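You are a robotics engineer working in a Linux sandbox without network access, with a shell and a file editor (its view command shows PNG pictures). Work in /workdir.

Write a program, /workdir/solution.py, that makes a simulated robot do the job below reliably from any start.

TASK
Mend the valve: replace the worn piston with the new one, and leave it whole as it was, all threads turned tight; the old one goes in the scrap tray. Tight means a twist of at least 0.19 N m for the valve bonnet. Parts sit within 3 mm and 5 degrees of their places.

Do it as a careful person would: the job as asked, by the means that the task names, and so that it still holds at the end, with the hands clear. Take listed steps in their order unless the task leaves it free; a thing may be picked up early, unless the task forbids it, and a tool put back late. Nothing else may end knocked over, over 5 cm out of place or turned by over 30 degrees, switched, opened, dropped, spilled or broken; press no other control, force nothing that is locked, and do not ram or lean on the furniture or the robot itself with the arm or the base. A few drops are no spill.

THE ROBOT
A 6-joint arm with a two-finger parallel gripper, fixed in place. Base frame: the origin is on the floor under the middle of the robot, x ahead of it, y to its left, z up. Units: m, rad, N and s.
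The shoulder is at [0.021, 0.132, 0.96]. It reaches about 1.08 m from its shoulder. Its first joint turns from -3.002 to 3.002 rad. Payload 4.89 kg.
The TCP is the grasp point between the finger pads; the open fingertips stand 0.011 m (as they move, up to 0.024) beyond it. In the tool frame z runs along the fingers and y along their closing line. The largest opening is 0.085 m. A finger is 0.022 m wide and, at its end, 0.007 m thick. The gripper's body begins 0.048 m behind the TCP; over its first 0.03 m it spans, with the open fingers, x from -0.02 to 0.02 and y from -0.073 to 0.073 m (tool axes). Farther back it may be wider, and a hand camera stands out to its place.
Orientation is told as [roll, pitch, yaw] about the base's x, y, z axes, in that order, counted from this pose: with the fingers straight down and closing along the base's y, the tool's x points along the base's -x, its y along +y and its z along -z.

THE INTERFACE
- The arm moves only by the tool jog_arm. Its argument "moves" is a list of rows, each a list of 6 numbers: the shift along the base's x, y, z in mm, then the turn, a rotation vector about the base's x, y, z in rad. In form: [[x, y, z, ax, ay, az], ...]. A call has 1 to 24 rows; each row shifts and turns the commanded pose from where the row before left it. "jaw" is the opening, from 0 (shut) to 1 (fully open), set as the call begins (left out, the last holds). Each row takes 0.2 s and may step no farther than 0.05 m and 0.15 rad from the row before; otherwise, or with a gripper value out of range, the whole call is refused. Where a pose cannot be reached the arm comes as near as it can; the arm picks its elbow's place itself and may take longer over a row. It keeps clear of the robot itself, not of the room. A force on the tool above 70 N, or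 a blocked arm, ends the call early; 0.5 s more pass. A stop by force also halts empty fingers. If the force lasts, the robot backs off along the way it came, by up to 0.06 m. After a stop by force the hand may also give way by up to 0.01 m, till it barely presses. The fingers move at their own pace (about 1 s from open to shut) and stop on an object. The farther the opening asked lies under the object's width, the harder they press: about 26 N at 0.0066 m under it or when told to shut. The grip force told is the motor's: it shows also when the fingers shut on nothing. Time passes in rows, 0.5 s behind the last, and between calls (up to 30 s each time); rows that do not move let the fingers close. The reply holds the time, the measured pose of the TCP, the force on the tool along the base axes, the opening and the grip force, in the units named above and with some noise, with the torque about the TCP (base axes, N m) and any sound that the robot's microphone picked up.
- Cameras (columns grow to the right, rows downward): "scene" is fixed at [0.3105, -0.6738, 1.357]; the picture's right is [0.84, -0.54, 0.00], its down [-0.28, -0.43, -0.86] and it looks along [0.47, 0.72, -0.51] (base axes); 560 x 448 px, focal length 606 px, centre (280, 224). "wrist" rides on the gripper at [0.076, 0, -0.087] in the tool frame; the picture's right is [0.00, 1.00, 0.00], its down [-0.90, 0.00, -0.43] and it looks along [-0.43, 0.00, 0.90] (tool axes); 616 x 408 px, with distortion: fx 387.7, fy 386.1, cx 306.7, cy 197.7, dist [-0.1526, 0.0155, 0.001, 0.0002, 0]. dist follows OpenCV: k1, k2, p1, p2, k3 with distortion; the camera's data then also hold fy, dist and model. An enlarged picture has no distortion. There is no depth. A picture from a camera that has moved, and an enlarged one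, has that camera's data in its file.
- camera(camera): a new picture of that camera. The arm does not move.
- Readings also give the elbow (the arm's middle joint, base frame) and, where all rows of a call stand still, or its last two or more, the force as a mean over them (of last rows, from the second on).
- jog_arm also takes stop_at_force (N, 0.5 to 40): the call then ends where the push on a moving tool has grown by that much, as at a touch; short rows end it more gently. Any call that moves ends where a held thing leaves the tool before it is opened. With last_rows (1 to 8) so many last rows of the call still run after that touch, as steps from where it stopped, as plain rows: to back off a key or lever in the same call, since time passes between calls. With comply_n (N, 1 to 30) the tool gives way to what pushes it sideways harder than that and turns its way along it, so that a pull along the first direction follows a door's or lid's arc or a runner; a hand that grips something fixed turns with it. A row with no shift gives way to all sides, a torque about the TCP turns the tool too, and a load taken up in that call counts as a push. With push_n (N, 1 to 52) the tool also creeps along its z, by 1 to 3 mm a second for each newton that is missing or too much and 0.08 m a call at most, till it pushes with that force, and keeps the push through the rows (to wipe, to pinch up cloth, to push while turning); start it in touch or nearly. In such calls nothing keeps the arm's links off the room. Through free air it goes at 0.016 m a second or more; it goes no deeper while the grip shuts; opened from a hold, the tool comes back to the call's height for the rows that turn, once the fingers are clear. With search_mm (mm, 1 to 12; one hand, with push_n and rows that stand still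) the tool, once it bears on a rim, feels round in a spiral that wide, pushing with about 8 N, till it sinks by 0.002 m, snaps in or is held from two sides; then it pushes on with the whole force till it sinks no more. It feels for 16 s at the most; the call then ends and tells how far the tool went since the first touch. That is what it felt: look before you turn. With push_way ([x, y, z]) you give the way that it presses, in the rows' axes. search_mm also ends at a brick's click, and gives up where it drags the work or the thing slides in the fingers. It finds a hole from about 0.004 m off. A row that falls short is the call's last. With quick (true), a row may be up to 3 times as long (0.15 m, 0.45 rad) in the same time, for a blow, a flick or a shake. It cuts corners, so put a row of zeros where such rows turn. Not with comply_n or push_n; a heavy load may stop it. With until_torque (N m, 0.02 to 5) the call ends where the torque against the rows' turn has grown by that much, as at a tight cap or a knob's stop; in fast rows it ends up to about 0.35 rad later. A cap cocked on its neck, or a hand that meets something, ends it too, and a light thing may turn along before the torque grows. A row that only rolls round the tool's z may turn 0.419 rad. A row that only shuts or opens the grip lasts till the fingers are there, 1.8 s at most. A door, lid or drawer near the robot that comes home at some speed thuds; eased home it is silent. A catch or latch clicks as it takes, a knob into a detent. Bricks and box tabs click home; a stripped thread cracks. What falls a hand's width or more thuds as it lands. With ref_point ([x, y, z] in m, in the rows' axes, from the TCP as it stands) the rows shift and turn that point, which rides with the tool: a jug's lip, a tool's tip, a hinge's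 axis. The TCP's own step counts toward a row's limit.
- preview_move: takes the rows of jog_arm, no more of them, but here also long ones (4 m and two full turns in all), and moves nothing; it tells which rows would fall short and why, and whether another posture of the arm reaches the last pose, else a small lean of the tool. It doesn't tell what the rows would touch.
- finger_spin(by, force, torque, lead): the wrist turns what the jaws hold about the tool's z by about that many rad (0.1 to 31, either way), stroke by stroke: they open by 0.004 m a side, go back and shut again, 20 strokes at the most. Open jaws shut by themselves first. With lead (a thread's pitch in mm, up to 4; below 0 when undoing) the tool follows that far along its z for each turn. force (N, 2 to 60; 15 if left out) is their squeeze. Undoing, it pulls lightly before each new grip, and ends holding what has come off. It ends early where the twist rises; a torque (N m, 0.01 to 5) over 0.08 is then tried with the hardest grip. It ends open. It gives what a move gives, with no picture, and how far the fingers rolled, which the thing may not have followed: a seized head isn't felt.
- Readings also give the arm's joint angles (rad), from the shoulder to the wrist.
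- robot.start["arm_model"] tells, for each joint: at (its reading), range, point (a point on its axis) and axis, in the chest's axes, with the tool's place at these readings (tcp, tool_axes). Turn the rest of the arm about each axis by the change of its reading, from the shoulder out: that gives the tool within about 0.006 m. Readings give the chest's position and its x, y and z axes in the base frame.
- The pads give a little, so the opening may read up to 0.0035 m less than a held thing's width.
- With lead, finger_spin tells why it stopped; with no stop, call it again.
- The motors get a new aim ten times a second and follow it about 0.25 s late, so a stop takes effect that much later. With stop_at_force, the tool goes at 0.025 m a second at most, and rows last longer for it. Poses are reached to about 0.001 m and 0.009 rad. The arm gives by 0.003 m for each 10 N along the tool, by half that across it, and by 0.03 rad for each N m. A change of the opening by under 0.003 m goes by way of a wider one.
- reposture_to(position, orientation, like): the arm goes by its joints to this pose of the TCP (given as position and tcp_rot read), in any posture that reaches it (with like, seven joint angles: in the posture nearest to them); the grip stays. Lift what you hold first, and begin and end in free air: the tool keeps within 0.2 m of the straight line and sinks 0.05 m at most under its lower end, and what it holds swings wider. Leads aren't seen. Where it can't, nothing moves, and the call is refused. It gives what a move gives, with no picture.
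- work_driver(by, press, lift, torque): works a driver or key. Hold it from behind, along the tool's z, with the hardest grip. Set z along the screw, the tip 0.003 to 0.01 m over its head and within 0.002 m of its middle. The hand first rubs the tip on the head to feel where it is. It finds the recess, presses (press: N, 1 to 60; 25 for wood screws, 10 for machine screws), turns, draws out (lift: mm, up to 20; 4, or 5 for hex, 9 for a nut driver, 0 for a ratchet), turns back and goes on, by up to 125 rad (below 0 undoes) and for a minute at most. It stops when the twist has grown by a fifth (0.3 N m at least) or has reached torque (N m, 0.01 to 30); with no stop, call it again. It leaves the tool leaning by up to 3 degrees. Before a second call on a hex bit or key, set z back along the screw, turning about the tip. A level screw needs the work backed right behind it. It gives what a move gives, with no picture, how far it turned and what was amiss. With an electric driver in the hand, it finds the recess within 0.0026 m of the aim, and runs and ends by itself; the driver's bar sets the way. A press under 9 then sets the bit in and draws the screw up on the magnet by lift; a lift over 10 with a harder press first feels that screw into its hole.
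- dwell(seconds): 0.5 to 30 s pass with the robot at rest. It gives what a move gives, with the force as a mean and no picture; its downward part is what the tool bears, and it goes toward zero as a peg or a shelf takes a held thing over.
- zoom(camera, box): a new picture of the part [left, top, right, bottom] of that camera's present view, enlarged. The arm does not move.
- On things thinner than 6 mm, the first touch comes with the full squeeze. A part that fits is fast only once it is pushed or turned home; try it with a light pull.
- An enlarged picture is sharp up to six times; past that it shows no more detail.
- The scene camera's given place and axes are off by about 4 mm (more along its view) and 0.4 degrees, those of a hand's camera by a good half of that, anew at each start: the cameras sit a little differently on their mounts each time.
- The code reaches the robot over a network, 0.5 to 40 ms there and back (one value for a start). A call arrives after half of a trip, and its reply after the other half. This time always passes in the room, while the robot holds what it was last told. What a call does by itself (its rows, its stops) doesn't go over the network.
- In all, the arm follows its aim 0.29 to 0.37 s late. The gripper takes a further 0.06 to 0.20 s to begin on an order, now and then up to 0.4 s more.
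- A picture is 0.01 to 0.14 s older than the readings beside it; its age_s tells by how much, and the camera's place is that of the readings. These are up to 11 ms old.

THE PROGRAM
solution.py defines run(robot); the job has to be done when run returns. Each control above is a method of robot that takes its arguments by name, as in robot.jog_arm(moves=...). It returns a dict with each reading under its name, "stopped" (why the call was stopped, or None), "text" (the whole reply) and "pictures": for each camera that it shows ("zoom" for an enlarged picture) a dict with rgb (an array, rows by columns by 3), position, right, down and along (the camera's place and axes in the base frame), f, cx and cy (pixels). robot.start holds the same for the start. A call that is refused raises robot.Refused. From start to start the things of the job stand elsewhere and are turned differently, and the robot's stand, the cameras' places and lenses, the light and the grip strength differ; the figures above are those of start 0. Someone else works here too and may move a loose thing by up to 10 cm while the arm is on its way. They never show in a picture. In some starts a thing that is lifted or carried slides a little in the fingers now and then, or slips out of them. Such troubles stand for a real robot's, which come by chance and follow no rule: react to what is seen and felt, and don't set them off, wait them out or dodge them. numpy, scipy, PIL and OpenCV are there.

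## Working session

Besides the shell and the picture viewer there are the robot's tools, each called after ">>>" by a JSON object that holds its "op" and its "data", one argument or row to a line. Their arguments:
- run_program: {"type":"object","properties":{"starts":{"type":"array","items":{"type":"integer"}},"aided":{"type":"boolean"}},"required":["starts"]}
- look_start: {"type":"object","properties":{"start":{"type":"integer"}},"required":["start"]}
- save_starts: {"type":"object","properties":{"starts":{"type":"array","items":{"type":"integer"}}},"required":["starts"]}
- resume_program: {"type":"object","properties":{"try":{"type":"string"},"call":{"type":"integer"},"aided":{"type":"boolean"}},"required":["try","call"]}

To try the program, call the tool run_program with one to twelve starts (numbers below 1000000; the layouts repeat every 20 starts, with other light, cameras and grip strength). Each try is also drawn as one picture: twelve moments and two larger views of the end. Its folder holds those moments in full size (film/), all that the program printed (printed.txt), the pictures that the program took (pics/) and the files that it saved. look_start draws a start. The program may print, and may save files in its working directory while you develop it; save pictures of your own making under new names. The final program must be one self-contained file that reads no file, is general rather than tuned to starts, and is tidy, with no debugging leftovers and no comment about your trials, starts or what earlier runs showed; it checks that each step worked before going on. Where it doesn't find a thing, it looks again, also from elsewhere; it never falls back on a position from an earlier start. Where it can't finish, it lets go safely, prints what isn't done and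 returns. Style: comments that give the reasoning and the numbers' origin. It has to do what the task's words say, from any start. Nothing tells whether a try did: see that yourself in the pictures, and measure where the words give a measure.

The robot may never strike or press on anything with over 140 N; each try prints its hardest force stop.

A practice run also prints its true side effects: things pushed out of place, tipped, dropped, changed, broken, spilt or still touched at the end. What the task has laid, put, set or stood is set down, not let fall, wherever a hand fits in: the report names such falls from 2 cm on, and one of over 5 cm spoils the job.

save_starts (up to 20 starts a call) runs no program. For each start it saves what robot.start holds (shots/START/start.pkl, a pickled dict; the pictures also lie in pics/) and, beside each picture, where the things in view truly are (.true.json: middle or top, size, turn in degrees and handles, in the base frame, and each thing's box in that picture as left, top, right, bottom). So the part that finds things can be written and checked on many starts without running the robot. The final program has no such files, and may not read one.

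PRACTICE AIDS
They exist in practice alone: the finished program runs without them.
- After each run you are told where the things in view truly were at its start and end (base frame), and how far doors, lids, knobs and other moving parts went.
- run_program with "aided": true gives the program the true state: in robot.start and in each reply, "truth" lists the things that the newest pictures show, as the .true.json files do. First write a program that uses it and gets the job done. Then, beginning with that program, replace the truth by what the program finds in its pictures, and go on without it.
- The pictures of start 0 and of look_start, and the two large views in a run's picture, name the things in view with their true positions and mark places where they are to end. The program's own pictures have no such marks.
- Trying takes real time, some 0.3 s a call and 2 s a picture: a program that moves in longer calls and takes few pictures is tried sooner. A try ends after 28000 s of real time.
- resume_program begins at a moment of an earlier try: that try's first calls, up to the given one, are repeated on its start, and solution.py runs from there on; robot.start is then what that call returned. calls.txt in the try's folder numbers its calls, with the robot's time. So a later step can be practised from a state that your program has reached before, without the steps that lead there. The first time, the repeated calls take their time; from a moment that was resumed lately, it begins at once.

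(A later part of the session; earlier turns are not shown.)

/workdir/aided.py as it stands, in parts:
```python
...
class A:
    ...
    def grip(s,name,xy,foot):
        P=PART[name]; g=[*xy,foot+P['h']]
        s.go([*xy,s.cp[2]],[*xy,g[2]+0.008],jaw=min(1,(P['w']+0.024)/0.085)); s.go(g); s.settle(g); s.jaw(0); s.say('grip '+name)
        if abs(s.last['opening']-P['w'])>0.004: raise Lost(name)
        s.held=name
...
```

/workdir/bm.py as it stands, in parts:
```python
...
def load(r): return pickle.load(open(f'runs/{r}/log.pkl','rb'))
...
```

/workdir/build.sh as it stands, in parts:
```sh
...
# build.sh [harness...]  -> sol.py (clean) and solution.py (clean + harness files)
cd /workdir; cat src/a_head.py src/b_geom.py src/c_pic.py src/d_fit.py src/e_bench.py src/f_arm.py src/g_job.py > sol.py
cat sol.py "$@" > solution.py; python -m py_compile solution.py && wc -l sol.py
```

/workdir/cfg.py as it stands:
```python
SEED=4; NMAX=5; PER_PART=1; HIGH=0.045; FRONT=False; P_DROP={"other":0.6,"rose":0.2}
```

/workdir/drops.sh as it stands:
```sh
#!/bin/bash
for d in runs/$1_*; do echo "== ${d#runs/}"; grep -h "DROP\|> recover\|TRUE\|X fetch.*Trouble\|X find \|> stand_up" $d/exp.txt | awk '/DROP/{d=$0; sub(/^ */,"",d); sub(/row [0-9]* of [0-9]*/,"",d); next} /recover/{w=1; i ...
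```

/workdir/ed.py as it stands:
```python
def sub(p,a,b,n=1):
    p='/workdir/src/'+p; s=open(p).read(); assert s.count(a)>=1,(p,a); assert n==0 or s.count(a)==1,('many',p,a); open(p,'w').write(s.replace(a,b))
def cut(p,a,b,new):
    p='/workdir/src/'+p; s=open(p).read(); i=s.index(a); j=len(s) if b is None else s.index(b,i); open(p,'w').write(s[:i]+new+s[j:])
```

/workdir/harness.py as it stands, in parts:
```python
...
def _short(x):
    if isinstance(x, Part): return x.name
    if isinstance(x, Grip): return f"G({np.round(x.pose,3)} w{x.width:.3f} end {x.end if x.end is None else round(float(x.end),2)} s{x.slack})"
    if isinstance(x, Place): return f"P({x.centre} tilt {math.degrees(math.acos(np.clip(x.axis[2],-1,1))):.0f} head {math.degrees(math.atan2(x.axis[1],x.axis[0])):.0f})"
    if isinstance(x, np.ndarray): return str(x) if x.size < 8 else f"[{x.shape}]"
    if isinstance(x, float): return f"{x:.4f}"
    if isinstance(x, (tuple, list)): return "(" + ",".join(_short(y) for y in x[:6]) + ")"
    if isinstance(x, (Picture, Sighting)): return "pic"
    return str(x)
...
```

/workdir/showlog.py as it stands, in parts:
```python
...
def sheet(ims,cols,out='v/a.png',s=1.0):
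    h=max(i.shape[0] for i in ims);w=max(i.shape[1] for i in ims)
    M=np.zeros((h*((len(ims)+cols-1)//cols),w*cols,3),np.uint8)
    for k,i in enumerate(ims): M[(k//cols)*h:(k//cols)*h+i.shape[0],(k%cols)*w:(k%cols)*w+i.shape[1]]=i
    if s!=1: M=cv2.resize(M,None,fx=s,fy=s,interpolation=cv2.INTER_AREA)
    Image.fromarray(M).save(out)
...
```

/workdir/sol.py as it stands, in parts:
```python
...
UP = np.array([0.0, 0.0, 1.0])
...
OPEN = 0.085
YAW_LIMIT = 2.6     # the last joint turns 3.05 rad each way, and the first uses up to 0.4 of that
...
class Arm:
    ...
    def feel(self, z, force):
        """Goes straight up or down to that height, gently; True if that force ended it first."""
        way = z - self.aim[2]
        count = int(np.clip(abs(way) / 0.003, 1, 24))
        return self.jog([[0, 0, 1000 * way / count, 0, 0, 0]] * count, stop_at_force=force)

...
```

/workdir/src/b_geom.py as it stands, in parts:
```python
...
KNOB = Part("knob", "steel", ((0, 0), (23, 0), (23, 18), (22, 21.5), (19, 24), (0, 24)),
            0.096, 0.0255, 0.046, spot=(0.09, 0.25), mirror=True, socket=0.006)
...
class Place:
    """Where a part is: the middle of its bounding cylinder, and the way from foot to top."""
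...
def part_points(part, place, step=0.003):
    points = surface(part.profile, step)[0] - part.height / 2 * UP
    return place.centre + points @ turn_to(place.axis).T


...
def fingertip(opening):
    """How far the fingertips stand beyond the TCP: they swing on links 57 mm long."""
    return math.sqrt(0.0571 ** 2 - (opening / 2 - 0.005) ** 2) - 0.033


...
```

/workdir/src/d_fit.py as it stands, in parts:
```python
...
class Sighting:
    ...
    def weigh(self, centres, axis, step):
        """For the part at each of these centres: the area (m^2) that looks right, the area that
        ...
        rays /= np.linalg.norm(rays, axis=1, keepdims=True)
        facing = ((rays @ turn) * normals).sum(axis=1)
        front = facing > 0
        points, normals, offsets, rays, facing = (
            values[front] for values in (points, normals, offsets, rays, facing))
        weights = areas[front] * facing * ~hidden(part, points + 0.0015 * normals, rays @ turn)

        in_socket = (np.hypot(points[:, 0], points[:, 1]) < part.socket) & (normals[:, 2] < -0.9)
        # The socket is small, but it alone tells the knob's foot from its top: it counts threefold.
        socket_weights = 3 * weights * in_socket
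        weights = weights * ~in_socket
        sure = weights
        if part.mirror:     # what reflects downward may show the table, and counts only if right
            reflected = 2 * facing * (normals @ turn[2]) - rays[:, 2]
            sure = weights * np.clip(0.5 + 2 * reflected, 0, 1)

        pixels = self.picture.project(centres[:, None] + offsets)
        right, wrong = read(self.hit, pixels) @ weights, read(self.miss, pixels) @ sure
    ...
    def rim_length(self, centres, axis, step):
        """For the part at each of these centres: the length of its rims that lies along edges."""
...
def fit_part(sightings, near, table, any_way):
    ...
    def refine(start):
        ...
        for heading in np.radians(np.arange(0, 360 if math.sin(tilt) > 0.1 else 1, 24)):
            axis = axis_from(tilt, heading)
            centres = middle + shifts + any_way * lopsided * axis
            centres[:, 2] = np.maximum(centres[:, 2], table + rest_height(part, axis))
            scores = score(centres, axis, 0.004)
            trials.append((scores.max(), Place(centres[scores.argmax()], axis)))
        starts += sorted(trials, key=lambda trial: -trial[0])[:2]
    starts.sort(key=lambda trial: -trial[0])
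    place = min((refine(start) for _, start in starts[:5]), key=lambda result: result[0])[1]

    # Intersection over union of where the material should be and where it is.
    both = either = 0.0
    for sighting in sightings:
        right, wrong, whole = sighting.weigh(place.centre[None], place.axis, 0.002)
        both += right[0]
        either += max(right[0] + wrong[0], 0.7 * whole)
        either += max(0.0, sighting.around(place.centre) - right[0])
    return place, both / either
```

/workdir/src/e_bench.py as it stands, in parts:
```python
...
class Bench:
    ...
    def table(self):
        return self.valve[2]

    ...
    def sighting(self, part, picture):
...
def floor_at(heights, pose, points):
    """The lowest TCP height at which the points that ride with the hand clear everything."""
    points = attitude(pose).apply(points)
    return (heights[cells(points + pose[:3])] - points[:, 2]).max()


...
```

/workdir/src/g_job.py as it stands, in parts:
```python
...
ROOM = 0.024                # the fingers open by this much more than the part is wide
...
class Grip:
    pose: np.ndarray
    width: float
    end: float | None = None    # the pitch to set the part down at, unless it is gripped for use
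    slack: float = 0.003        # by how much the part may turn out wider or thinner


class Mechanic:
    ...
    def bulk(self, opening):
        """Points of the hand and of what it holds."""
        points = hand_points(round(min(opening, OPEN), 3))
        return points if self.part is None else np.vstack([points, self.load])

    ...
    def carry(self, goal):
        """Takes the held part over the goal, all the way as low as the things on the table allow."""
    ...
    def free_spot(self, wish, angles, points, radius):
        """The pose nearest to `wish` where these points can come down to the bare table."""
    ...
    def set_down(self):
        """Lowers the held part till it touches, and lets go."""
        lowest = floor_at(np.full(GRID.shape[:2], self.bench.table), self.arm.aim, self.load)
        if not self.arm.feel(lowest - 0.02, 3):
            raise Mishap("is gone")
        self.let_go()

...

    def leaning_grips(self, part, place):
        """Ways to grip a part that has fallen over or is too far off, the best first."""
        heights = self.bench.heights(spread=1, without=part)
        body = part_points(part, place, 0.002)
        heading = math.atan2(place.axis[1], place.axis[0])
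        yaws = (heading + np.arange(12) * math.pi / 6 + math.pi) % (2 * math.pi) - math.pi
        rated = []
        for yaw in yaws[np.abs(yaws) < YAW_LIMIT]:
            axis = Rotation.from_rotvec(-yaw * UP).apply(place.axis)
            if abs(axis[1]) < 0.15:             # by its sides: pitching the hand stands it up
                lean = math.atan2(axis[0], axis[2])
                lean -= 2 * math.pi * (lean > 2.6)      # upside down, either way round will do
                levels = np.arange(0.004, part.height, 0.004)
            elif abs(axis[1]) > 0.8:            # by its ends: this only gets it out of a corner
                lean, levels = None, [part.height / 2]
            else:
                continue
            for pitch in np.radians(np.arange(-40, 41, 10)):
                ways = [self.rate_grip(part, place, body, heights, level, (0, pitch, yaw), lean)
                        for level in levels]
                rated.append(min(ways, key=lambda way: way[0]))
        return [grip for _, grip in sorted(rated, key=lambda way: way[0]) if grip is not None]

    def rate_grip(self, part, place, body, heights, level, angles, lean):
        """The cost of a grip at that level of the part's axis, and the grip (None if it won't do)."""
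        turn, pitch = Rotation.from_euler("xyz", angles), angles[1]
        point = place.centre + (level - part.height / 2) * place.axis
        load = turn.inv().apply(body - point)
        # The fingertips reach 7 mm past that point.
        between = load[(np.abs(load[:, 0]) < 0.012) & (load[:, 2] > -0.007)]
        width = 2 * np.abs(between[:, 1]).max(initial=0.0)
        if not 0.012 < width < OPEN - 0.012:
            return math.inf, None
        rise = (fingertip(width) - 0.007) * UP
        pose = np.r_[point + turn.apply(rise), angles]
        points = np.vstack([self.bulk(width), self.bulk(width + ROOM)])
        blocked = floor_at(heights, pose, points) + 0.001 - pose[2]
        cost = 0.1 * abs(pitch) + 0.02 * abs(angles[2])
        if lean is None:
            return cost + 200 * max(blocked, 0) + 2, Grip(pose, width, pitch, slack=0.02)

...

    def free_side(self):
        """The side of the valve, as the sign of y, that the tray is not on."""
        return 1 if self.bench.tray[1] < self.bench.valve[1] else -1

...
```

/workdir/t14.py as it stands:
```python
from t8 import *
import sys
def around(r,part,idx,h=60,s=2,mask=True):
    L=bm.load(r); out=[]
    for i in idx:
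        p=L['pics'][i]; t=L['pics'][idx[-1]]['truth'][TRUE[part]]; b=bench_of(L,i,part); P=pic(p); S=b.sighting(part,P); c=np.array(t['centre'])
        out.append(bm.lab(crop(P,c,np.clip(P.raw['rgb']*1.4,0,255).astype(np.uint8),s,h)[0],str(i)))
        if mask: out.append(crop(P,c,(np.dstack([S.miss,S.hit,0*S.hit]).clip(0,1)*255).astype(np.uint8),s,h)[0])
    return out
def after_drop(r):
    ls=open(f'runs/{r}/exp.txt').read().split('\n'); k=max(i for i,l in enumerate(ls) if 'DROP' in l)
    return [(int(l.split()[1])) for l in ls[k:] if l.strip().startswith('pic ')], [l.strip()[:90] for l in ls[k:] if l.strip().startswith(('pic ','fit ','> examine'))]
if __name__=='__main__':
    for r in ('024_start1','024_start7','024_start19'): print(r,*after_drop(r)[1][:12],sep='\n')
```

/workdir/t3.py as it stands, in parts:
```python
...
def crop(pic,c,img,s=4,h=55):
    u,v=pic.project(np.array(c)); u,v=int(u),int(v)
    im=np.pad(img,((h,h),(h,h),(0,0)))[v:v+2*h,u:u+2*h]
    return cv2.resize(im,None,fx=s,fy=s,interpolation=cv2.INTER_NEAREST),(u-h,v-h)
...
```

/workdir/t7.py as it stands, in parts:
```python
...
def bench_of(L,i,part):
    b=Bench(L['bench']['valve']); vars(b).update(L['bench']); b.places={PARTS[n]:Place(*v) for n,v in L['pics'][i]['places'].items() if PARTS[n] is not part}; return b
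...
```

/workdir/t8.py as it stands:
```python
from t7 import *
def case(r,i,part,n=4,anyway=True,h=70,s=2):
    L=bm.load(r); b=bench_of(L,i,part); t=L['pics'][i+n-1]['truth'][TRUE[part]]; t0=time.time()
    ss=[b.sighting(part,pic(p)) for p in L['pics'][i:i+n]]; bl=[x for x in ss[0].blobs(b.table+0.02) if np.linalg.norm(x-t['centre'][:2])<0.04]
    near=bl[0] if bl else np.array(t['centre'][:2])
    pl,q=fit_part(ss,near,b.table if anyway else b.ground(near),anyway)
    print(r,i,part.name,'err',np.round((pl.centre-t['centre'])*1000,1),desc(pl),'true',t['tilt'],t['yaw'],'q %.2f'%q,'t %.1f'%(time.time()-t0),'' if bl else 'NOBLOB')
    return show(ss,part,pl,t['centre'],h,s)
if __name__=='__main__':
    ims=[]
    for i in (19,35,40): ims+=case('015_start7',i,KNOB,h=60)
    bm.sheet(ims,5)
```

View /workdir/v/a.png

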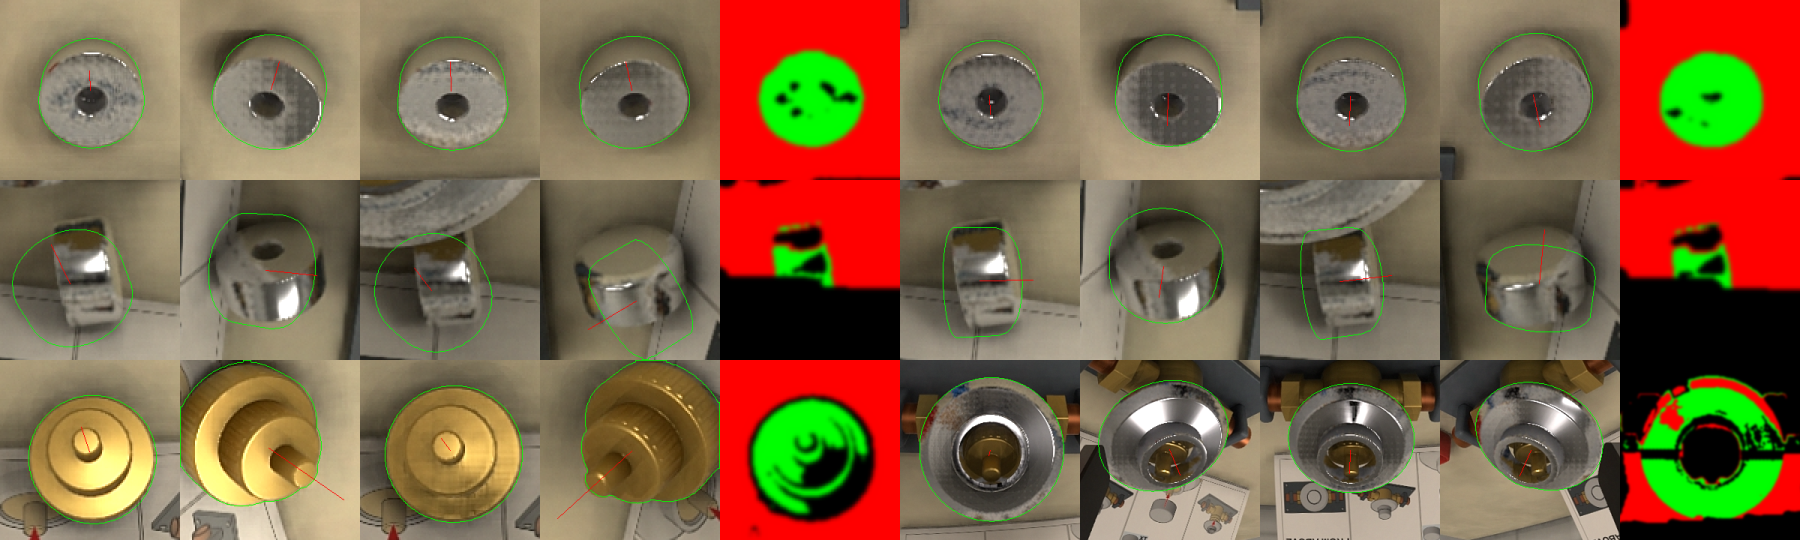

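```bash
cd /workdir && cat > e3.py <<'E'
from ed import *
sub('d_fit.py','''    place = min((refine(start) for _, start in starts[:5]), key=lambda result: result[0])[1]
''','''    results = sorted((refine(start) for _, start in starts[:5]), key=lambda result: result[0])
    if any_way and part.socket:     # the knob's outline is the same either way up
        results.append(refine(Place(results[0][1].centre, -results[0][1].axis)))
    place = min(results, key=lambda result: result[0])[1]
''')
E
python e3.py && ./build.sh harness.py cfg.py inject.py && export OMP_NUM_THREADS=1 && python - <<'E'
from t14 import *
for r,i,p in (('024_start6',16,KNOB),): case(r,i,p)
E
./drops.sh 024 | cut -c1-100 | head -70
```

```text
1505 sol.py
024_start6 16 knob err [ 0.8 -0.4  2.6] tilt 4 head -168 true 180 15.0 q 0.87 t 14.7 
== 024_start0
DROP knob V+ [0.045 0.001 0.148] -> [-0.1 -0.4 0.9] tilt 83  su
DROP bonnet V+ [0.045 0.001 0.139] -> [ 0.7 0.2 -0.5] tilt 129  su su
DROP spring V+ [0.028 0.002 0.137] -> [ 0.6 0. -0.6] tilt 0 
DROP worn piston V+ [ 0.015 -0.236 0.119] -> [ 0.3 -0.7 -0.5] tilt 90  su su
== 024_start1
DROP knob V+ [0.029 0.001 0.147] -> [ 2.9 -0.4 0.5] tilt 180  su su su
 FETCHFAIL
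== 024_start10
DROP bonnet V+ [0.046 0.001 0.139] -> [ 1. -0.2 0.4] tilt 122  su su
DROP spring V+ [0.03 0.002 0.137] -> [-2.1 -0.2 0.8] tilt 180 
DROP worn piston V+ [-0.07 -0.246 0.119] -> [ 0.4 -0.6 0.6] tilt 50 
DROP new piston V+ [0.031 0.005 0.155] -> [0.7 0. 0.2] tilt 90  su su
DROP knob V+ [0.055 0. 0.146] -> [ 0.6 -0.4 0.8] tilt 0 
== 024_start14
DROP knob V+ [0.09 0.02 0.097] -> [2.2 0.2 0.9] tilt 0 
== 024_start19
 FETCHFAIL
== 024_start2
DROP knob V+ [0.089 0.02 0.098] -> [ 1.7 -0.7 0.7] tilt 0 
DROP bonnet V+ [0.065 0.058 0.105] -> [ 0. -0.2 -0.3] tilt 129  su su
DROP spring V+ [0.074 0.016 0.091] -> [1.8 0.5 0.4] tilt 90  su su su su su su
DROP worn piston V+ [ 0.03 -0.017 0.156] -> [-0. -0.4 -0.3] tilt 90  su su
DROP new piston V+ [ 0.062 -0.064 0.121] -> [ 0.7 -0.2 -0.3] tilt 90  su
== 024_start3
DROP knob V+ [0.089 0.063 0.072] -> [1.3 0.3 0.9] tilt 0 
DROP bonnet V+ [0.063 0.065 0.09 ] -> [0.6 0.5 0.3] tilt 122  su su
DROP new piston V+ [ 0.054 -0.047 0.141] -> [ 0.6 0.7 -0.1] tilt 90  su su
DROP spring V+ [0.009 0.001 0.138] -> [ 0.4 0.7 -0. ] tilt 90  su
== 024_start4
DROP knob V+ [0.09 0.028 0.085] -> [ 1.1 -0.3 0.7] tilt 0 
DROP bonnet V+ [0.046 0.002 0.139] -> [ 0.9 -0. 0.1] tilt 122  su
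DROP worn piston V+ [ 0.059 -0.081 0.117] -> [ 0.2 -0.3 -0.4] tilt 90  su
NATURAL -> [-0.4 0.5 0.7] tilt 0 
DROP spring V+ [0.064 0.006 0.114] -> [0.2 0.2 0.7] tilt 180 
== 024_start5
DROP bonnet V+ [0.063 0.001 0.136] -> [ 0.3 -0.7 -0.6] tilt 129  su
DROP spring V+ [0.027 0. 0.137] -> [ 0.7 -0.5 -1.7] tilt 0 
DROP worn piston V+ [ 0.02 -0.18 0.122] -> [-0.1 -0.2 1. ] tilt 90  su
DROP new piston V+ [ 0.073 -0.009 0.138] -> [-0.1 0.4 0. ] tilt 90  su
DROP rose V+ [-0.06 0. 0.161] -> [ 1.8 0.3 -3.5] tilt 5 
== 024_start6
DROP knob V+ [0.05 0.14 0.081] -> [ 2.2 -0.5 0.5] tilt 180  su su su
DROP rose V+ [-0.045 0.001 0.161] -> [ 24.4 -0.5 -39.6] tilt 29 
 FETCHFAIL
== 024_start7
DROP knob V+ [0.086 0.042 0.11 ] -> [-119.3 -83. 8.2] tilt 121 
 FETCHFAIL
== 024_start9
NATURAL -> [ 0.7 -0.4 -0.4] tilt 90  su
DROP new piston V+ [ 0.055 -0.058 0.127] -> [ 1.2 -0.4 0.2] tilt 61  su
DROP spring V+ [0.067 0.01 0.105] -> [ 0.8 -0.7 0.7] tilt 0 
DROP bonnet V+ [0.073 0.022 0.106] -> [-1.5 -0.5 -4.3] tilt 10 
NATURAL -> [-0.1 -0.3 0.7] tilt 0 
DROP knob V+ [0.029 0.002 0.148] -> [ 2.8 -5. 4.4] tilt 90  su su
NATURAL -> [ 0.6 -0.4 0.7] tilt 0 
```

```bash
cd /workdir && export OMP_NUM_THREADS=1 && python - <<'E'
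from t14 import *
r,i='024_start6',16
L=bm.load(r); b=bench_of(L,i,KNOB); t=L['pics'][i+3]['truth'][TRUE[KNOB]]; c=np.array(t['centre'])+[0.0005,0,0.0005]
ss=[b.sighting(KNOB,pic(p)) for p in L['pics'][i:i+4]]
for ax,dz in ((UP,0.002),(-UP,0)):
    print([np.round(np.r_[s.weigh(c[None]+dz*UP,ax,0.002)[:2]+(0.003*s.rim_length(c[None]+dz*UP,ax,0.002),)]*1e6) for s in ss])
ims=[]
for s in ss: ims+=[crop(s.picture,c,(np.dstack([s.shade]*3)*255).astype(np.uint8),2,60)[0]]
bm.sheet(ims,4)
E
grep -h "DROP\|TRUE spring\|> pinch spring\|shut_on\|HELD spring" runs/024_start2/exp.txt | awk '/DROP spring/{f=1} f' | head -26 | sed 's/  */ /g; s/| t[0-9.]*//' | cut -c1-140
```

```text
[array([1386.,    5.,  646.]), array([1148.,   58.,  784.]), array([1231.,   46.,  664.]), array([1274.,    7.,  654.])]
[array([1632.,   88.,  401.]), array([1402.,  107.,  511.]), array([1442.,  131.,  465.]), array([1469.,  105.,  467.])]
 DROP spring row 4 of 20 V+ [0.074 0.016 0.091]
 TRUE spring err mm [1.8 0.5 0.4] tilt 90 yaw -177.0
 > pinch spring P([ 0.9158 -0.0635 0.7534] tilt 89 head 96) G([ 0.913 -0.064 0.77 0. -0.175 0.108] w0.027 end -0.17 s0.02)
 < shut_on 0.0265 0.0200 = True  p[ 0.913 -0.0633 0.7681 0.003 -0.171 0.108 ] o0.0258 F[0.3, -0.3, -0.4] Tz-0.03
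 HELD spring [ 0.4 -1.2 0.8] tilt 90
 TRUE spring err mm [ 0.4 -0.5 -0. ] tilt 90 yaw -90.0
 > pinch spring P([0.6804 0.2055 0.753 ] tilt 89 head 3) G([ 0.68 0.206 0.769 0. 0. -0.999] w0.035 end 0.0 s0.02)
 < shut_on 0.0348 0.0200 = True  p[ 0.6808 0.2058 0.7693 0.002 0. -0.998 ] o0.0342 F[0.7, -0.3, 0.4] Tz-0.03
 HELD spring [-0.2 -0.5 -0.8] tilt 90
 TRUE spring err mm [ 0.3 -0.4 1. ] tilt 90 yaw 58.0
 > pinch spring P([0.6793 0.0976 0.753 ] tilt 87 head 151) G([0.679 0.098 0.769 0. 0. 0.548] w0.035 end 0.0 s0.02)
 < shut_on 0.0348 0.0200 = True  p[ 0.6793 0.0977 0.7693 -0.004 -0.002 0.546 ] o0.0262 F[0.9, -0.6, -0.3] Tz0.0
 HELD spring [ 0.3 -1.9 -1.5] tilt 90
 TRUE spring err mm [-0.2 0.3 0.7] tilt 90 yaw 90.0
 > pinch spring P([0.6808 0.0983 0.7527] tilt 89 head 2) G([0.681 0.098 0.768 0. 0. 1.083] w0.035 end 0.0 s0.02)
 < shut_on 0.0347 0.0200 = True  p[0.6809 0.0986 0.7684 0.004 0. 1.086 ] o0.026 F[0.6, 1.2, 0.7] Tz0.0
 HELD spring [-0.1 -0.7 0.2] tilt 90
 TRUE spring err mm [ 0.2 -0.4 0.8] tilt 90 yaw 90.0
 > pinch spring P([0.6752 0.0996 0.7528] tilt 89 head 0) G([0.666 0.1 0.769 0. 0. 0.001] w0.026 end -0.7 s0.003)
 < shut_on 0.0260 0.0030 = True  p[ 0.6669 0.0994 0.7692 -0.002 0.005 0.007 ] o0.0248 F[0.0, 0.4, 0.1] Tz0.0
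 HELD spring [ 0.1 0. -1.1] tilt 50
 TRUE spring err mm [ 0.7 0.2 -0.1] tilt 90 yaw 178.0
 > pinch spring P([0.6977 0.2292 0.7529] tilt 89 head -91) G([ 0.697 0.218 0.767 0. -0.524 1.548] w0.026 end 1.03 s0.003)
 < shut_on 0.0260 0.0030 = True  p[ 0.6974 0.2183 0.7674 -0.005 -0.52 1.55 ] o0.0252 F[0.3, 0.5, -0.1] Tz0.01
 HELD spring [-0.4 -0.4 0.7] tilt 178
 TRUE spring err mm [-0.3 0.2 0.7] tilt 180 yaw -111.0
```

View /workdir/v/a.png

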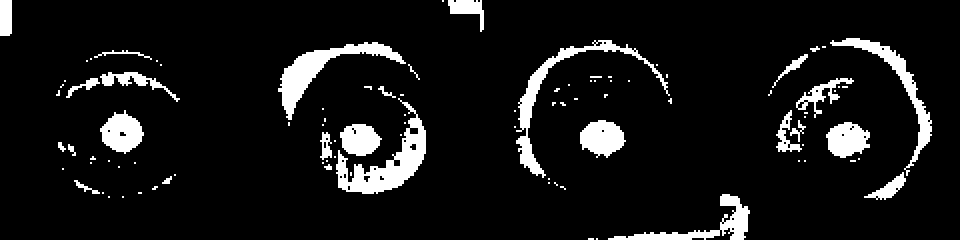

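```bash
cd /workdir && cat > e4.py <<'E'
from ed import *
sub('d_fit.py','it counts threefold.\n        socket_weights = 3 *','it counts sixfold.\n        socket_weights = 6 *')
cut('g_job.py','    def leaning_grips(self','    def free_side','''    def leaning_grips(self, part, place):
        """Ways to grip a part that has fallen over or is too far off, the best first."""
        heights = self.bench.heights(spread=1, without=part)
        heading = math.atan2(place.axis[1], place.axis[0])
        yaws = (heading + np.arange(12) * math.pi / 6 + math.pi) % (2 * math.pi) - math.pi
        grips = []
        for yaw in yaws[np.abs(yaws) < YAW_LIMIT]:
            for pitch in np.radians(np.arange(-40, 41, 10)):
                ways = self.grips_at(part, place, heights, pitch, yaw)
                grips += sorted(ways, key=lambda grip: grip.cost)[:1]
        return sorted(grips, key=lambda grip: grip.cost)

    def grips_at(self, part, place, heights, pitch, yaw):
        """Grips at these angles along the part's axis.  Their cost is in radians left to turn."""
        turn = Rotation.from_euler("xyz", [0, pitch, yaw])
        axis = Rotation.from_rotvec(-yaw * UP).apply(place.axis)
        by_sides = abs(axis[1]) < 0.15      # only then does pitching the hand stand it up
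        lean = math.atan2(axis[0], axis[2])
        # The hand pitches farther one way, and a coil or an upturned part may go either way round.
        lean -= math.pi * (lean > 0.7) if part.coil else 2 * math.pi * (lean > 2.6)
        body = part_points(part, place, 0.002)
        for level in np.arange(0.004, part.height, 0.004) if by_sides else [part.height / 2]:
            # The fingertips reach 7 mm past the point at that level on the part's axis.
            point = place.centre + (level - part.height / 2) * place.axis
            load = turn.inv().apply(body - point)
            between = load[(np.abs(load[:, 0]) < 0.012) & (load[:, 2] > -0.007)]
            width = 2 * np.abs(between[:, 1]).max(initial=0.0)
            if not 0.012 < width < OPEN - 0.012:
                continue
            rise = (fingertip(width) - 0.007) * UP
            pose = np.r_[point + turn.apply(rise), 0, pitch, yaw]
            points = np.vstack([self.bulk(width), self.bulk(width + ROOM)])
            blocked = max(floor_at(heights, pose, points) + 0.001 - pose[2], 0)
            cost = 200 * blocked + 0.1 * abs(pitch) + 0.02 * abs(yaw)
            if not by_sides:    # by its ends, which only gets it out of a corner
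                yield Grip(pose, width, (0, 0, 0), cost + 2.5 + 4 * abs(axis[0]), slack=0.02)
                continue
            pressed = between[np.abs(between[:, 1]) > width / 2 - 0.0005]
            if np.abs(pressed[:, [0, 2]].mean(axis=0)).max() > 0.009:
                continue        # held by the pads' edges only
            # At a pitch of -40 degrees the camera comes near the table, at 62 the wrist.
            end = np.clip(pitch - lean, math.radians(-40), math.radians(62))
            ending = Rotation.from_rotvec([0, end, 0])
            spare = ending.apply(points)[:, 2].min() - ending.apply(load - rise)[:, 2].min()
            # A long line of contact near the part's middle keeps it from swinging.
            hold = np.ptp(pressed @ turn.inv().apply(place.axis)) - abs(level - part.height / 2)
            cost += abs(lean + end - pitch) + 200 * max(0.001 - spare, 0) - 20 * hold
            # The wrist ends leaning sideways and away from the valve: no link then nears the table.
            yield Grip(pose, width, (0, end, self.free_side() * math.pi / 2), cost)

    def stand_up(self, grip):
        """Turns the held part toward upright, by up to 100 degrees, and sets it down in the open."""
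        print(f"standing the {self.part.name} up")
        self.doubtful.add(self.part)
        wish = self.bench.valve[:2] + [-0.11, 0.25 * self.free_side()]
        self.carry(self.free_spot(wish, grip.end, self.bulk(grip.width + ROOM), self.part.radius))
        self.set_down()

''')
sub('g_job.py','''    end: float | None = None    # the pitch to set the part down at, unless it is gripped for use
''','''    end: tuple | None = None    # the angles to set the part down at, unless it is gripped for use
    cost: float = 0.0
''')
E
python e4.py && sed -i 's/round(float(x.end),2)} s{x.slack})/np.round(x.end[1:],2)} c{x.cost:.1f})/' harness.py && ./build.sh harness.py cfg.py inject.py && export OMP_NUM_THREADS=1 && python - <<'E'
from t14 import *
for r,i,p in (('024_start6',16,KNOB),('024_start9',143,KNOB)): case(r,i,p)
E
```

```text
1501 sol.py
024_start6 16 knob err [-0.1 -0.2 -0.3] tilt 180 head -176 true 180 15.0 q 0.96 t 16.2 
024_start9 143 knob err [-8.8 -2.3  6. ] tilt 118 head 5 true 90 10.0 q 0.80 t 20.3 
```

>>> {"op": "run_program", "data": {
  "starts": [1,6,7,19,9,8,11,12,13,15,16,17],
  "aided": true
}}

```text
start 1: the program ran to its end; ended at 1775 s after 1214 calls; force stops 0; side effects: none; picture: runs/025_start1/film.png
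truly, at the start (base frame, m): new piston middle [0.73, -0.154, 0.771], turned 53.0 degrees; chrome rose middle [0.84, 0.0, 0.821], turned -90.0 degrees; push knob middle [0.84, 0.0, 0.848], turned -90.0 degrees; scrap top [0.906, -0.233, 0.744], turned -79.0 degrees
truly, at the end (base frame, m): chrome rose middle [0.841, 0.0, 0.821], turned -85.0 degrees; push knob middle [0.84, 0.0, 0.848], turned -131.0 degrees; worn piston middle [0.896, -0.205, 0.775], turned 149.0 degrees; scrap top [0.906, -0.233, 0.744], turned -79.0 degrees; scrap tray middle [0.906, -0.233, 0.757], turned -79.0 degrees; valve leaflet middle [1.139, -0.067, 0.873], turned -87.0 degrees
the knob slipped
the knob slipped
the bonnet slipped
standing the bonnet up
the worn piston slipped
the worn piston slipped
standing the worn piston up
standing the worn piston up
the spring slipped
The valve is mended.
robot time 1774.5 real 3002 pics 196

start 6: the program ran to its end; ended at 888 s after 401 calls; force stops 0; side effects: none; picture: runs/025_start6/film.png
truly, at the start (base frame, m): new piston middle [0.781, -0.023, 0.771], turned -118.0 degrees; chrome rose middle [0.89, 0.05, 0.821], turned -90.0 degrees; push knob middle [0.89, 0.05, 0.848], turned -90.0 degrees; scrap top [0.853, -0.173, 0.744], turned -96.0 degrees
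truly, at the end (base frame, m): new piston middle [0.781, -0.023, 0.771], turned -118.0 degrees; chrome rose middle [0.767, 0.054, 0.754], turned -96.0 degrees; valve bonnet middle [0.89, 0.05, 0.825], turned -90.0 degrees; push knob middle [0.797, 0.306, 0.752], turned 67.0 degrees; scrap top [0.853, -0.173, 0.744], turned -96.0 degrees
the knob slipped
standing the knob up
standing the knob up
the rose slipped
Stopped: the rose cannot be gripped.  Not done: take off the rose, take off the bonnet, take off the spring, put the worn piston in the tray, fit the new piston, fit the spring, fit the bonnet, fit the rose, fit the knob, check the tray.
robot time 887.7 real 2096 pics 71

start 7: the program ran to its end; ended at 1490 s after 827 calls; force stops 0; side effects: none; picture: runs/025_start7/film.png
truly, at the start (base frame, m): new piston middle [0.677, -0.068, 0.771], turned -36.0 degrees; chrome rose middle [0.79, -0.1, 0.821], turned -90.0 degrees; push knob middle [0.79, -0.1, 0.848], turned -90.0 degrees; scrap top [0.896, -0.342, 0.744], turned -77.0 degrees
truly, at the end (base frame, m): chrome rose middle [0.79, -0.1, 0.821], turned -90.0 degrees; push knob middle [0.79, -0.1, 0.848], turned 14.0 degrees; worn piston middle [0.876, -0.315, 0.775], turned 147.0 degrees; scrap top [0.896, -0.342, 0.744], turned -77.0 degrees; scrap tray middle [0.896, -0.342, 0.757], turned -77.0 degrees; valve leaflet middle [1.032, 0.007, 0.873], turned -107.0 degrees
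the knob slipped
standing the knob up
the bonnet slipped
standing the bonnet up
standing the bonnet up
the bonnet slipped
standing the bonnet up
the spring slipped
the worn piston slipped
standing the worn piston up
standing the worn piston up
The valve is mended.
robot time 1489.8 real 2527 pics 125

start 19: the program ran to its end; ended at 291 s after 197 calls; force stops 1, the hardest at 75 N; side effects: none; picture: runs/025_start19/film.png
truly, at the start (base frame, m): new piston middle [0.72, -0.186, 0.771], turned -8.0 degrees; chrome rose middle [0.89, -0.1, 0.821], turned -90.0 degrees; push knob middle [0.89, -0.1, 0.848], turned -90.0 degrees; scrap top [0.829, -0.344, 0.744], turned -58.0 degrees
truly, at the end (base frame, m): new piston middle [0.72, -0.186, 0.771], turned -8.0 degrees; valve spring middle [0.888, -0.098, 0.813], turned -101.0 degrees; chrome rose middle [0.756, 0.0, 0.754], turned -90.0 degrees; valve bonnet middle [0.943, -0.013, 0.768], turned 91.0 degrees; push knob middle [0.801, 0.15, 0.752], turned -90.0 degrees; worn piston middle [0.889, -0.1, 0.797], turned -92.0 degrees; scrap top [0.829, -0.344, 0.744], turned -58.0 degrees; valve leaflet middle [1.15, -0.112, 0.873], turned -81.0 degrees; scrap tray middle [0.829, -0.344, 0.757], turned -58.0 degrees
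the bonnet slipped
standing the bonnet up
Stopped: the arm met something on its way.  Not done: take off the bonnet, take off the spring, put the worn piston in the tray, fit the new piston, fit the spring, fit the bonnet, fit the rose, fit the knob, check the tray.
robot time 291.4 real 521 pics 28

start 9: the program ran to its end; ended at 1337 s after 763 calls; force stops 0; side effects: none; picture: runs/025_start9/film.png
truly, at the start (base frame, m): new piston middle [0.659, -0.201, 0.771], turned -56.0 degrees; chrome rose middle [0.84, -0.05, 0.821], turned -90.0 degrees; push knob middle [0.84, -0.05, 0.848], turned -90.0 degrees; scrap top [0.854, -0.364, 0.744], turned -79.0 degrees
truly, at the end (base frame, m): chrome rose middle [0.84, -0.05, 0.821], turned -91.0 degrees; push knob middle [0.84, -0.05, 0.848], turned -33.0 degrees; worn piston middle [0.876, -0.306, 0.773], turned -39.0 degrees; scrap top [0.854, -0.363, 0.744], turned -79.0 degrees
the worn piston slipped
the new piston slipped
standing the new piston up
the spring slipped
the bonnet slipped
the knob slipped
standing the knob up
standing the knob up
standing the knob up
The valve is mended.
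robot time 1337.3 real 2359 pics 108

start 8: the program ran to its end; ended at 2562 s after 1524 calls; force stops 0; side effects: fv spring on the floor; picture: runs/025_start8/film.png
truly, at the start (base frame, m): new piston middle [0.674, -0.188, 0.771], turned 99.0 degrees; chrome rose middle [0.74, 0.0, 0.821], turned -90.0 degrees; push knob middle [0.74, 0.0, 0.848], turned -90.0 degrees; scrap top [0.772, -0.311, 0.744], turned -93.0 degrees
truly, at the end (base frame, m): new piston middle [0.674, -0.188, 0.771], turned 99.0 degrees; chrome rose middle [0.604, 0.1, 0.754], turned -91.0 degrees; valve bonnet middle [0.74, 0.27, 0.765], turned -136.0 degrees; push knob middle [0.648, 0.25, 0.752], turned -161.0 degrees; worn piston middle [0.74, 0.0, 0.797], turned -90.0 degrees; scrap top [0.772, -0.311, 0.744], turned -93.0 degrees
the knob slipped
the rose slipped
the spring slipped
Stopped: the spring cannot be gripped.  Not done: take off the spring, put the worn piston in the tray, fit the new piston, fit the spring, fit the bonnet, fit the rose, fit the knob, check the tray.
robot time 2561.9 real 3942 pics 441

start 11: the program ran to its end; ended at 2098 s after 1193 calls; force stops 0; side effects: none; picture: runs/025_start11/film.png
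truly, at the start (base frame, m): new piston middle [0.698, -0.111, 0.771], turned 175.0 degrees; chrome rose middle [0.79, 0.05, 0.821], turned -90.0 degrees; push knob middle [0.79, 0.05, 0.848], turned -90.0 degrees; scrap top [0.87, -0.251, 0.744], turned 40.0 degrees
truly, at the end (base frame, m): chrome rose middle [0.791, 0.05, 0.821], turned -90.0 degrees; push knob middle [0.79, 0.05, 0.848], turned -22.0 degrees; worn piston middle [0.847, -0.253, 0.775], turned -78.0 degrees; scrap top [0.87, -0.251, 0.744], turned 40.0 degrees
the knob slipped
standing the knob up
standing the knob up
the bonnet slipped
the bonnet slipped
standing the bonnet up
standing the bonnet up
the worn piston slipped
the worn piston slipped
standing the worn piston up
the spring slipped
standing the spring up
The valve is mended.
robot time 2098.0 real 3388 pics 189

start 12: the program ran to its end; ended at 1167 s after 691 calls; force stops 0; side effects: none; picture: runs/025_start12/film.png
truly, at the start (base frame, m): new piston middle [0.654, -0.058, 0.771], turned 160.0 degrees; chrome rose middle [0.74, 0.1, 0.821], turned -90.0 degrees; push knob middle [0.74, 0.1, 0.848], turned -90.0 degrees; scrap top [0.777, -0.202, 0.744], turned -110.0 degrees; scrap tray middle [0.777, -0.202, 0.757], turned -110.0 degrees
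truly, at the end (base frame, m): chrome rose middle [0.739, 0.099, 0.821], turned 13.0 degrees; push knob middle [0.74, 0.1, 0.848], turned -3.0 degrees; worn piston middle [0.763, -0.209, 0.775], turned -90.0 degrees; scrap top [0.777, -0.202, 0.744], turned -110.0 degrees; scrap tray middle [0.777, -0.202, 0.757], turned -110.0 degrees
the knob slipped
standing the knob up
the rose slipped
standing the rose up
the bonnet slipped
standing the bonnet up
the spring slipped
The valve is mended.
robot time 1167.2 real 2074 pics 103

start 13: the program ran to its end; ended at 904 s after 561 calls; force stops 0; side effects: none; picture: runs/025_start13/film.png
truly, at the start (base frame, m): new piston middle [0.69, -0.22, 0.771], turned -83.0 degrees; chrome rose middle [0.74, -0.05, 0.821], turned -90.0 degrees; push knob middle [0.74, -0.05, 0.848], turned -90.0 degrees; scrap top [0.79, -0.32, 0.744], turned -90.0 degrees; scrap tray middle [0.79, -0.32, 0.757], turned -90.0 degrees
truly, at the end (base frame, m): chrome rose middle [0.741, -0.05, 0.821], turned -89.0 degrees; push knob middle [0.74, -0.05, 0.848], turned -103.0 degrees; worn piston middle [0.786, -0.293, 0.775], turned -91.0 degrees; scrap top [0.79, -0.32, 0.744], turned -90.0 degrees; scrap tray middle [0.79, -0.32, 0.757], turned -90.0 degrees
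the knob slipped
the bonnet slipped
standing the bonnet up
the new piston slipped
standing the new piston up
The valve is mended.
robot time 903.6 real 1601 pics 74

start 15: the program ran to its end; ended at 1277 s after 784 calls; force stops 0; side effects: none; picture: runs/025_start15/film.png
truly, at the start (base frame, m): new piston middle [0.667, -0.109, 0.771], turned -19.0 degrees; chrome rose middle [0.79, 0.05, 0.821], turned -90.0 degrees; push knob middle [0.79, 0.05, 0.848], turned -90.0 degrees; scrap top [0.779, -0.209, 0.744], turned -91.0 degrees
truly, at the end (base frame, m): chrome rose middle [0.79, 0.05, 0.821], turned -90.0 degrees; push knob middle [0.79, 0.05, 0.848], turned -90.0 degrees; worn piston middle [0.772, -0.182, 0.775], turned 8.0 degrees; scrap top [0.779, -0.209, 0.744], turned -91.0 degrees
the knob slipped
the bonnet slipped
standing the bonnet up
standing the bonnet up
the spring slipped
standing the spring up
the worn piston slipped
the new piston slipped
The valve is mended.
robot time 1277.3 real 2244 pics 120

start 16: the program ran to its end; ended at 920 s after 431 calls; force stops 0; side effects: none; picture: runs/025_start16/film.png
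truly, at the start (base frame, m): new piston middle [0.776, -0.386, 0.771], turned -107.0 degrees; chrome rose middle [0.84, -0.05, 0.821], turned -90.0 degrees; push knob middle [0.84, -0.05, 0.848], turned -90.0 degrees; scrap top [0.906, -0.296, 0.744], turned -69.0 degrees
truly, at the end (base frame, m): new piston middle [0.776, -0.386, 0.771], turned -107.0 degrees; chrome rose middle [0.66, -0.088, 0.754], turned -14.0 degrees; valve bonnet middle [0.84, -0.05, 0.825], turned -90.0 degrees; push knob middle [0.75, 0.201, 0.752], turned -19.0 degrees; scrap top [0.906, -0.296, 0.744], turned -69.0 degrees
the knob slipped
standing the knob up
the rose slipped
Stopped: the rose cannot be gripped.  Not done: take off the rose, take off the bonnet, take off the spring, put the worn piston in the tray, fit the new piston, fit the spring, fit the bonnet, fit the rose, fit the knob, check the tray.
robot time 919.6 real 2133 pics 80

start 17: the program ran to its end; ended at 1650 s after 949 calls; force stops 0; side effects: none; picture: runs/025_start17/film.png
truly, at the start (base frame, m): new piston middle [0.889, 0.105, 0.771], turned -87.0 degrees; chrome rose middle [0.79, 0.05, 0.821], turned -90.0 degrees; push knob middle [0.79, 0.05, 0.848], turned -90.0 degrees; scrap top [0.752, -0.238, 0.744], turned -73.0 degrees
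truly, at the end (base frame, m): chrome rose middle [0.79, 0.05, 0.821], turned -74.0 degrees; push knob middle [0.79, 0.05, 0.848], turned -89.0 degrees; worn piston middle [0.735, -0.215, 0.775], turned 80.0 degrees; scrap top [0.752, -0.239, 0.744], turned -73.0 degrees
the knob slipped
the bonnet slipped
standing the bonnet up
standing the bonnet up
the worn piston slipped
standing the worn piston up
standing the new piston up
the spring slipped
standing the spring up
standing the spring up
the rose slipped
The valve is mended.
robot time 1649.5 real 2798 pics 153
```

```bash
cd /workdir; cat > ld.sh <<'E'
#!/bin/bash
# ld.sh run nlines [pattern-of-drop] : log after the last DROP
awk -v p="${3:-DROP}" '$0~p{n=NR} {a[NR]=$0} END{for(i=n;i<=NR;i++) print a[i]}' runs/$1/exp.txt | grep "DROP\|TRUE\|> pinch\|shut_on\|feel.*True\|!!\|X .*Trouble\|fit .* any\|HELD" | sed 's/  */ /g; s/np.float[0-9]*//g; s/| t[0-9.]*//' | cut -c1-${4:-150} | head -$2; echo
E
chmod +x ld.sh; ./ld.sh 025_start6 20; ./ld.sh 025_start16 16; ./ld.sh 025_start19 12 DROP 230; ./ld.sh 025_start8 3
```

```text
 DROP rose row 1 of 17 V+ [-0.043 0.005 0.161]
 fit rose 4 any P([0.7645 0.0535 0.7682] tilt 17 head -174) q 0.76
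 TRUE rose err mm [-2.5 -0.5 14.2] tilt 180 yaw -96.0
 > pinch rose P([0.7645 0.0535 0.7682] tilt 17 head -174) G([0.764 0.053 0.794 0. 0. 0. ] w0.050 end None c0.0)
 < shut_on 0.0500 0.0030 = False  p[ 0.7644 0.0532 0.7941 0.004 0.003 -0.005 ] o0.0 F[-0.1, -0.3, 0.0] Tz0.05
 fit rose 4 any P([0.7658 0.0531 0.7686] tilt 16 head -174) q 0.78
 TRUE rose err mm [-1.2 -0.9 14.6] tilt 180 yaw -96.0
 > pinch rose P([0.7658 0.0531 0.7686] tilt 16 head -174) G([0.766 0.053 0.794 0. 0. 0.5 ] w0.050 end None c0.0)
 < shut_on 0.0500 0.0030 = False  p[ 0.7656 0.0527 0.7951 -0.002 0. 0.504 ] o0.0002 F[0.3, -0.5, -0.7] Tz0.01
 fit rose 4 any P([0.7665 0.0526 0.7729] tilt 10 head -142) q 0.79
 TRUE rose err mm [-0.5 -1.4 18.9] tilt 180 yaw -96.0
 > pinch rose P([0.7665 0.0526 0.7729] tilt 10 head -142) G([ 0.767 0.053 0.798 0. 0. -0.5 ] w0.050 end None c0.0)
 < shut_on 0.0500 0.0030 = False  p[ 0.7671 0.0524 0.7986 -0.002 0.002 -0.497 ] o0.0 F[0.4, 0.4, 0.3] Tz0.0
 fit rose 4 any P([0.7675 0.0528 0.7669] tilt 15 head -92) q 0.77
 TRUE rose err mm [ 0.5 -1.2 12.9] tilt 180 yaw -96.0
 > pinch rose P([0.7675 0.0528 0.7669] tilt 15 head -92) G([0.768 0.053 0.792 0. 0. 1. ] w0.050 end None c0.0)
 < shut_on 0.0500 0.0030 = False  p[0.7681 0.0528 0.7922 0. 0.003 0.998 ] o0.0 F[0.1, -0.2, 0.5] Tz-0.02
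 fit rose 4 any P([0.7669 0.053 0.7669] tilt 15 head -99) q 0.77
 TRUE rose err mm [-0.1 -1. 12.9] tilt 180 yaw -96.0
 > pinch rose P([0.7669 0.053 0.7669] tilt 15 head -99) G([ 0.767 0.053 0.792 0. 0. -1. ] w0.050 end None c0.0)

 DROP rose row 1 of 18 V+ [-0.045 -0.004 0.162]
 fit rose 4 any P([ 0.8142 -0.0443 0.7947] tilt 68 head 2) q 0.06
 fit rose 4 any P([ 0.6607 -0.0898 0.7677] tilt 16 head -98) q 0.77
 TRUE rose err mm [ 0.7 -1.8 13.7] tilt 180 yaw -14.0
 > pinch rose P([ 0.6607 -0.0898 0.7677] tilt 16 head -98) G([ 0.661 -0.09 0.793 0. 0. 0. ] w0.050 end None c0.0)
 < shut_on 0.0500 0.0030 = False  p[ 0.6609 -0.0896 0.7934 -0.002 0. 0.002 ] o0.0001 F[0.3, 0.1, -0.6] Tz-0.03
 fit rose 4 any P([ 0.66 -0.0889 0.777 ] tilt 6 head -151) q 0.81
 TRUE rose err mm [ 0. -0.9 23. ] tilt 180 yaw -14.0
 > pinch rose P([ 0.66 -0.0889 0.777 ] tilt 6 head -151) G([ 0.66 -0.089 0.802 0. 0. 0.5 ] w0.050 end None c0.0)
 < shut_on 0.0500 0.0030 = False  p[ 0.6604 -0.0889 0.8018 -0.002 0. 0.501 ] o0.0 F[-0.3, 0.8, 0.1] Tz-0.02
 fit rose 4 any P([ 0.6601 -0.0883 0.7777] tilt 4 head -141) q 0.81
 TRUE rose err mm [ 0.1 -0.3 23.7] tilt 180 yaw -14.0
 > pinch rose P([ 0.6601 -0.0883 0.7777] tilt 4 head -141) G([ 0.66 -0.088 0.803 0. 0. -0.5 ] w0.050 end None c0.0)
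 < shut_on 0.0500 0.0030 = False  p[ 0.6603 -0.088 0.8039 0.007 -0.002 -0.5 ] o0.0002 F[-0.1, -0.6, 0.2] Tz0.04
 fit rose 4 any P([ 0.6597 -0.0888 0.7777] tilt 5 head -157) q 0.81
 TRUE rose err mm [-0.3 -0.8 23.7] tilt 180 yaw -14.0

 DROP bonnet row 1 of 24 V+ [0.045 0.021 0.138]
 fit bonnet 4 any P([ 1.0234 -0.0748 0.7635] tilt 146 head 178) q 0.82
 TRUE bonnet err mm [ 0.4 -0.8 -0.5] tilt 149 yaw -40.0
 > pinch bonnet P([ 1.0234 -0.0748 0.7635] tilt 146 head 178) G([ 1.024 -0.075 0.782 0. -0.349 -0.027] w0.059 end [1.08 1.57] c3.6)
 !! ['out of reach, approached as far as the arm can: row 5 (row 5: joint 3 at its end (1 is at the shoulder); short by 0.004 m and 0.07 rad)']  p[ 0.961 -0.0595 0.895 0.007 -0.075 -1.941 ] o0.0849 F[-0.7, 0.2, 0.0] Tz0.01
 < shut_on 0.0590 0.0030 = False  p[ 0.9991 -0.0738 0.7819 0.115 -0.281 -1.708 ] o0.0199 F[-1.6, 0.9, 2.3] Tz0.0
 !! ['out of reach, approached as far as the arm can: row 3 (row 3: joint 3 at its end (1 is at the shoulder); short by 0.003 m and 0.052 rad)']  p[ 0.9537 -0.0486 0.906 0.007 -0.218 -1.829 ] o0.0825 F[0.4, -0.7, -0.2] Tz0.0
 fit bonnet 4 any P([ 1.0144 -0.0897 0.7598] tilt 120 head 165) q 0.77
 TRUE bonnet err mm [ 0.4 -0.7 -0.2] tilt 121 yaw 6.0
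 > pinch bonnet P([ 1.0144 -0.0897 0.7598] tilt 120 head 165) G([ 0.999 -0.086 0.767 0. -0.175 -0.253] w0.038 end [1.08 1.57] c1.0)
 < shut_on 0.0380 0.0030 = True  p[ 0.9989 -0.0859 0.768 0.005 -0.175 -0.249 ] o0.0373 F[0.0, 0.6, 0.5] Tz0.0
 !! ['out of reach, approached as far as the arm can: row 9 (row 9: joint 3 at its end (1 is at the shoulder); short by 0.008 m and 0.035 rad)']  p[ 0.9522 -0.0174 0.793 0. 0.119 0.183 ] o0.0373 F[0.3, 0.2, -1.7] Tz0.0

 DROP spring row 3 of 20 V+ [0.065 0.008 0.106]
 !! ['heard: thud, thud']  p[0.8052 0.0074 0.8929 0.003 0. 0.002 ] o0.0203 F[-0.1, -0.2, 0.3] Tz-0.03
 fit spring 4 any P([ 0.698 -0.0954 0.7535] tilt 4 head 89) q 0.07
```

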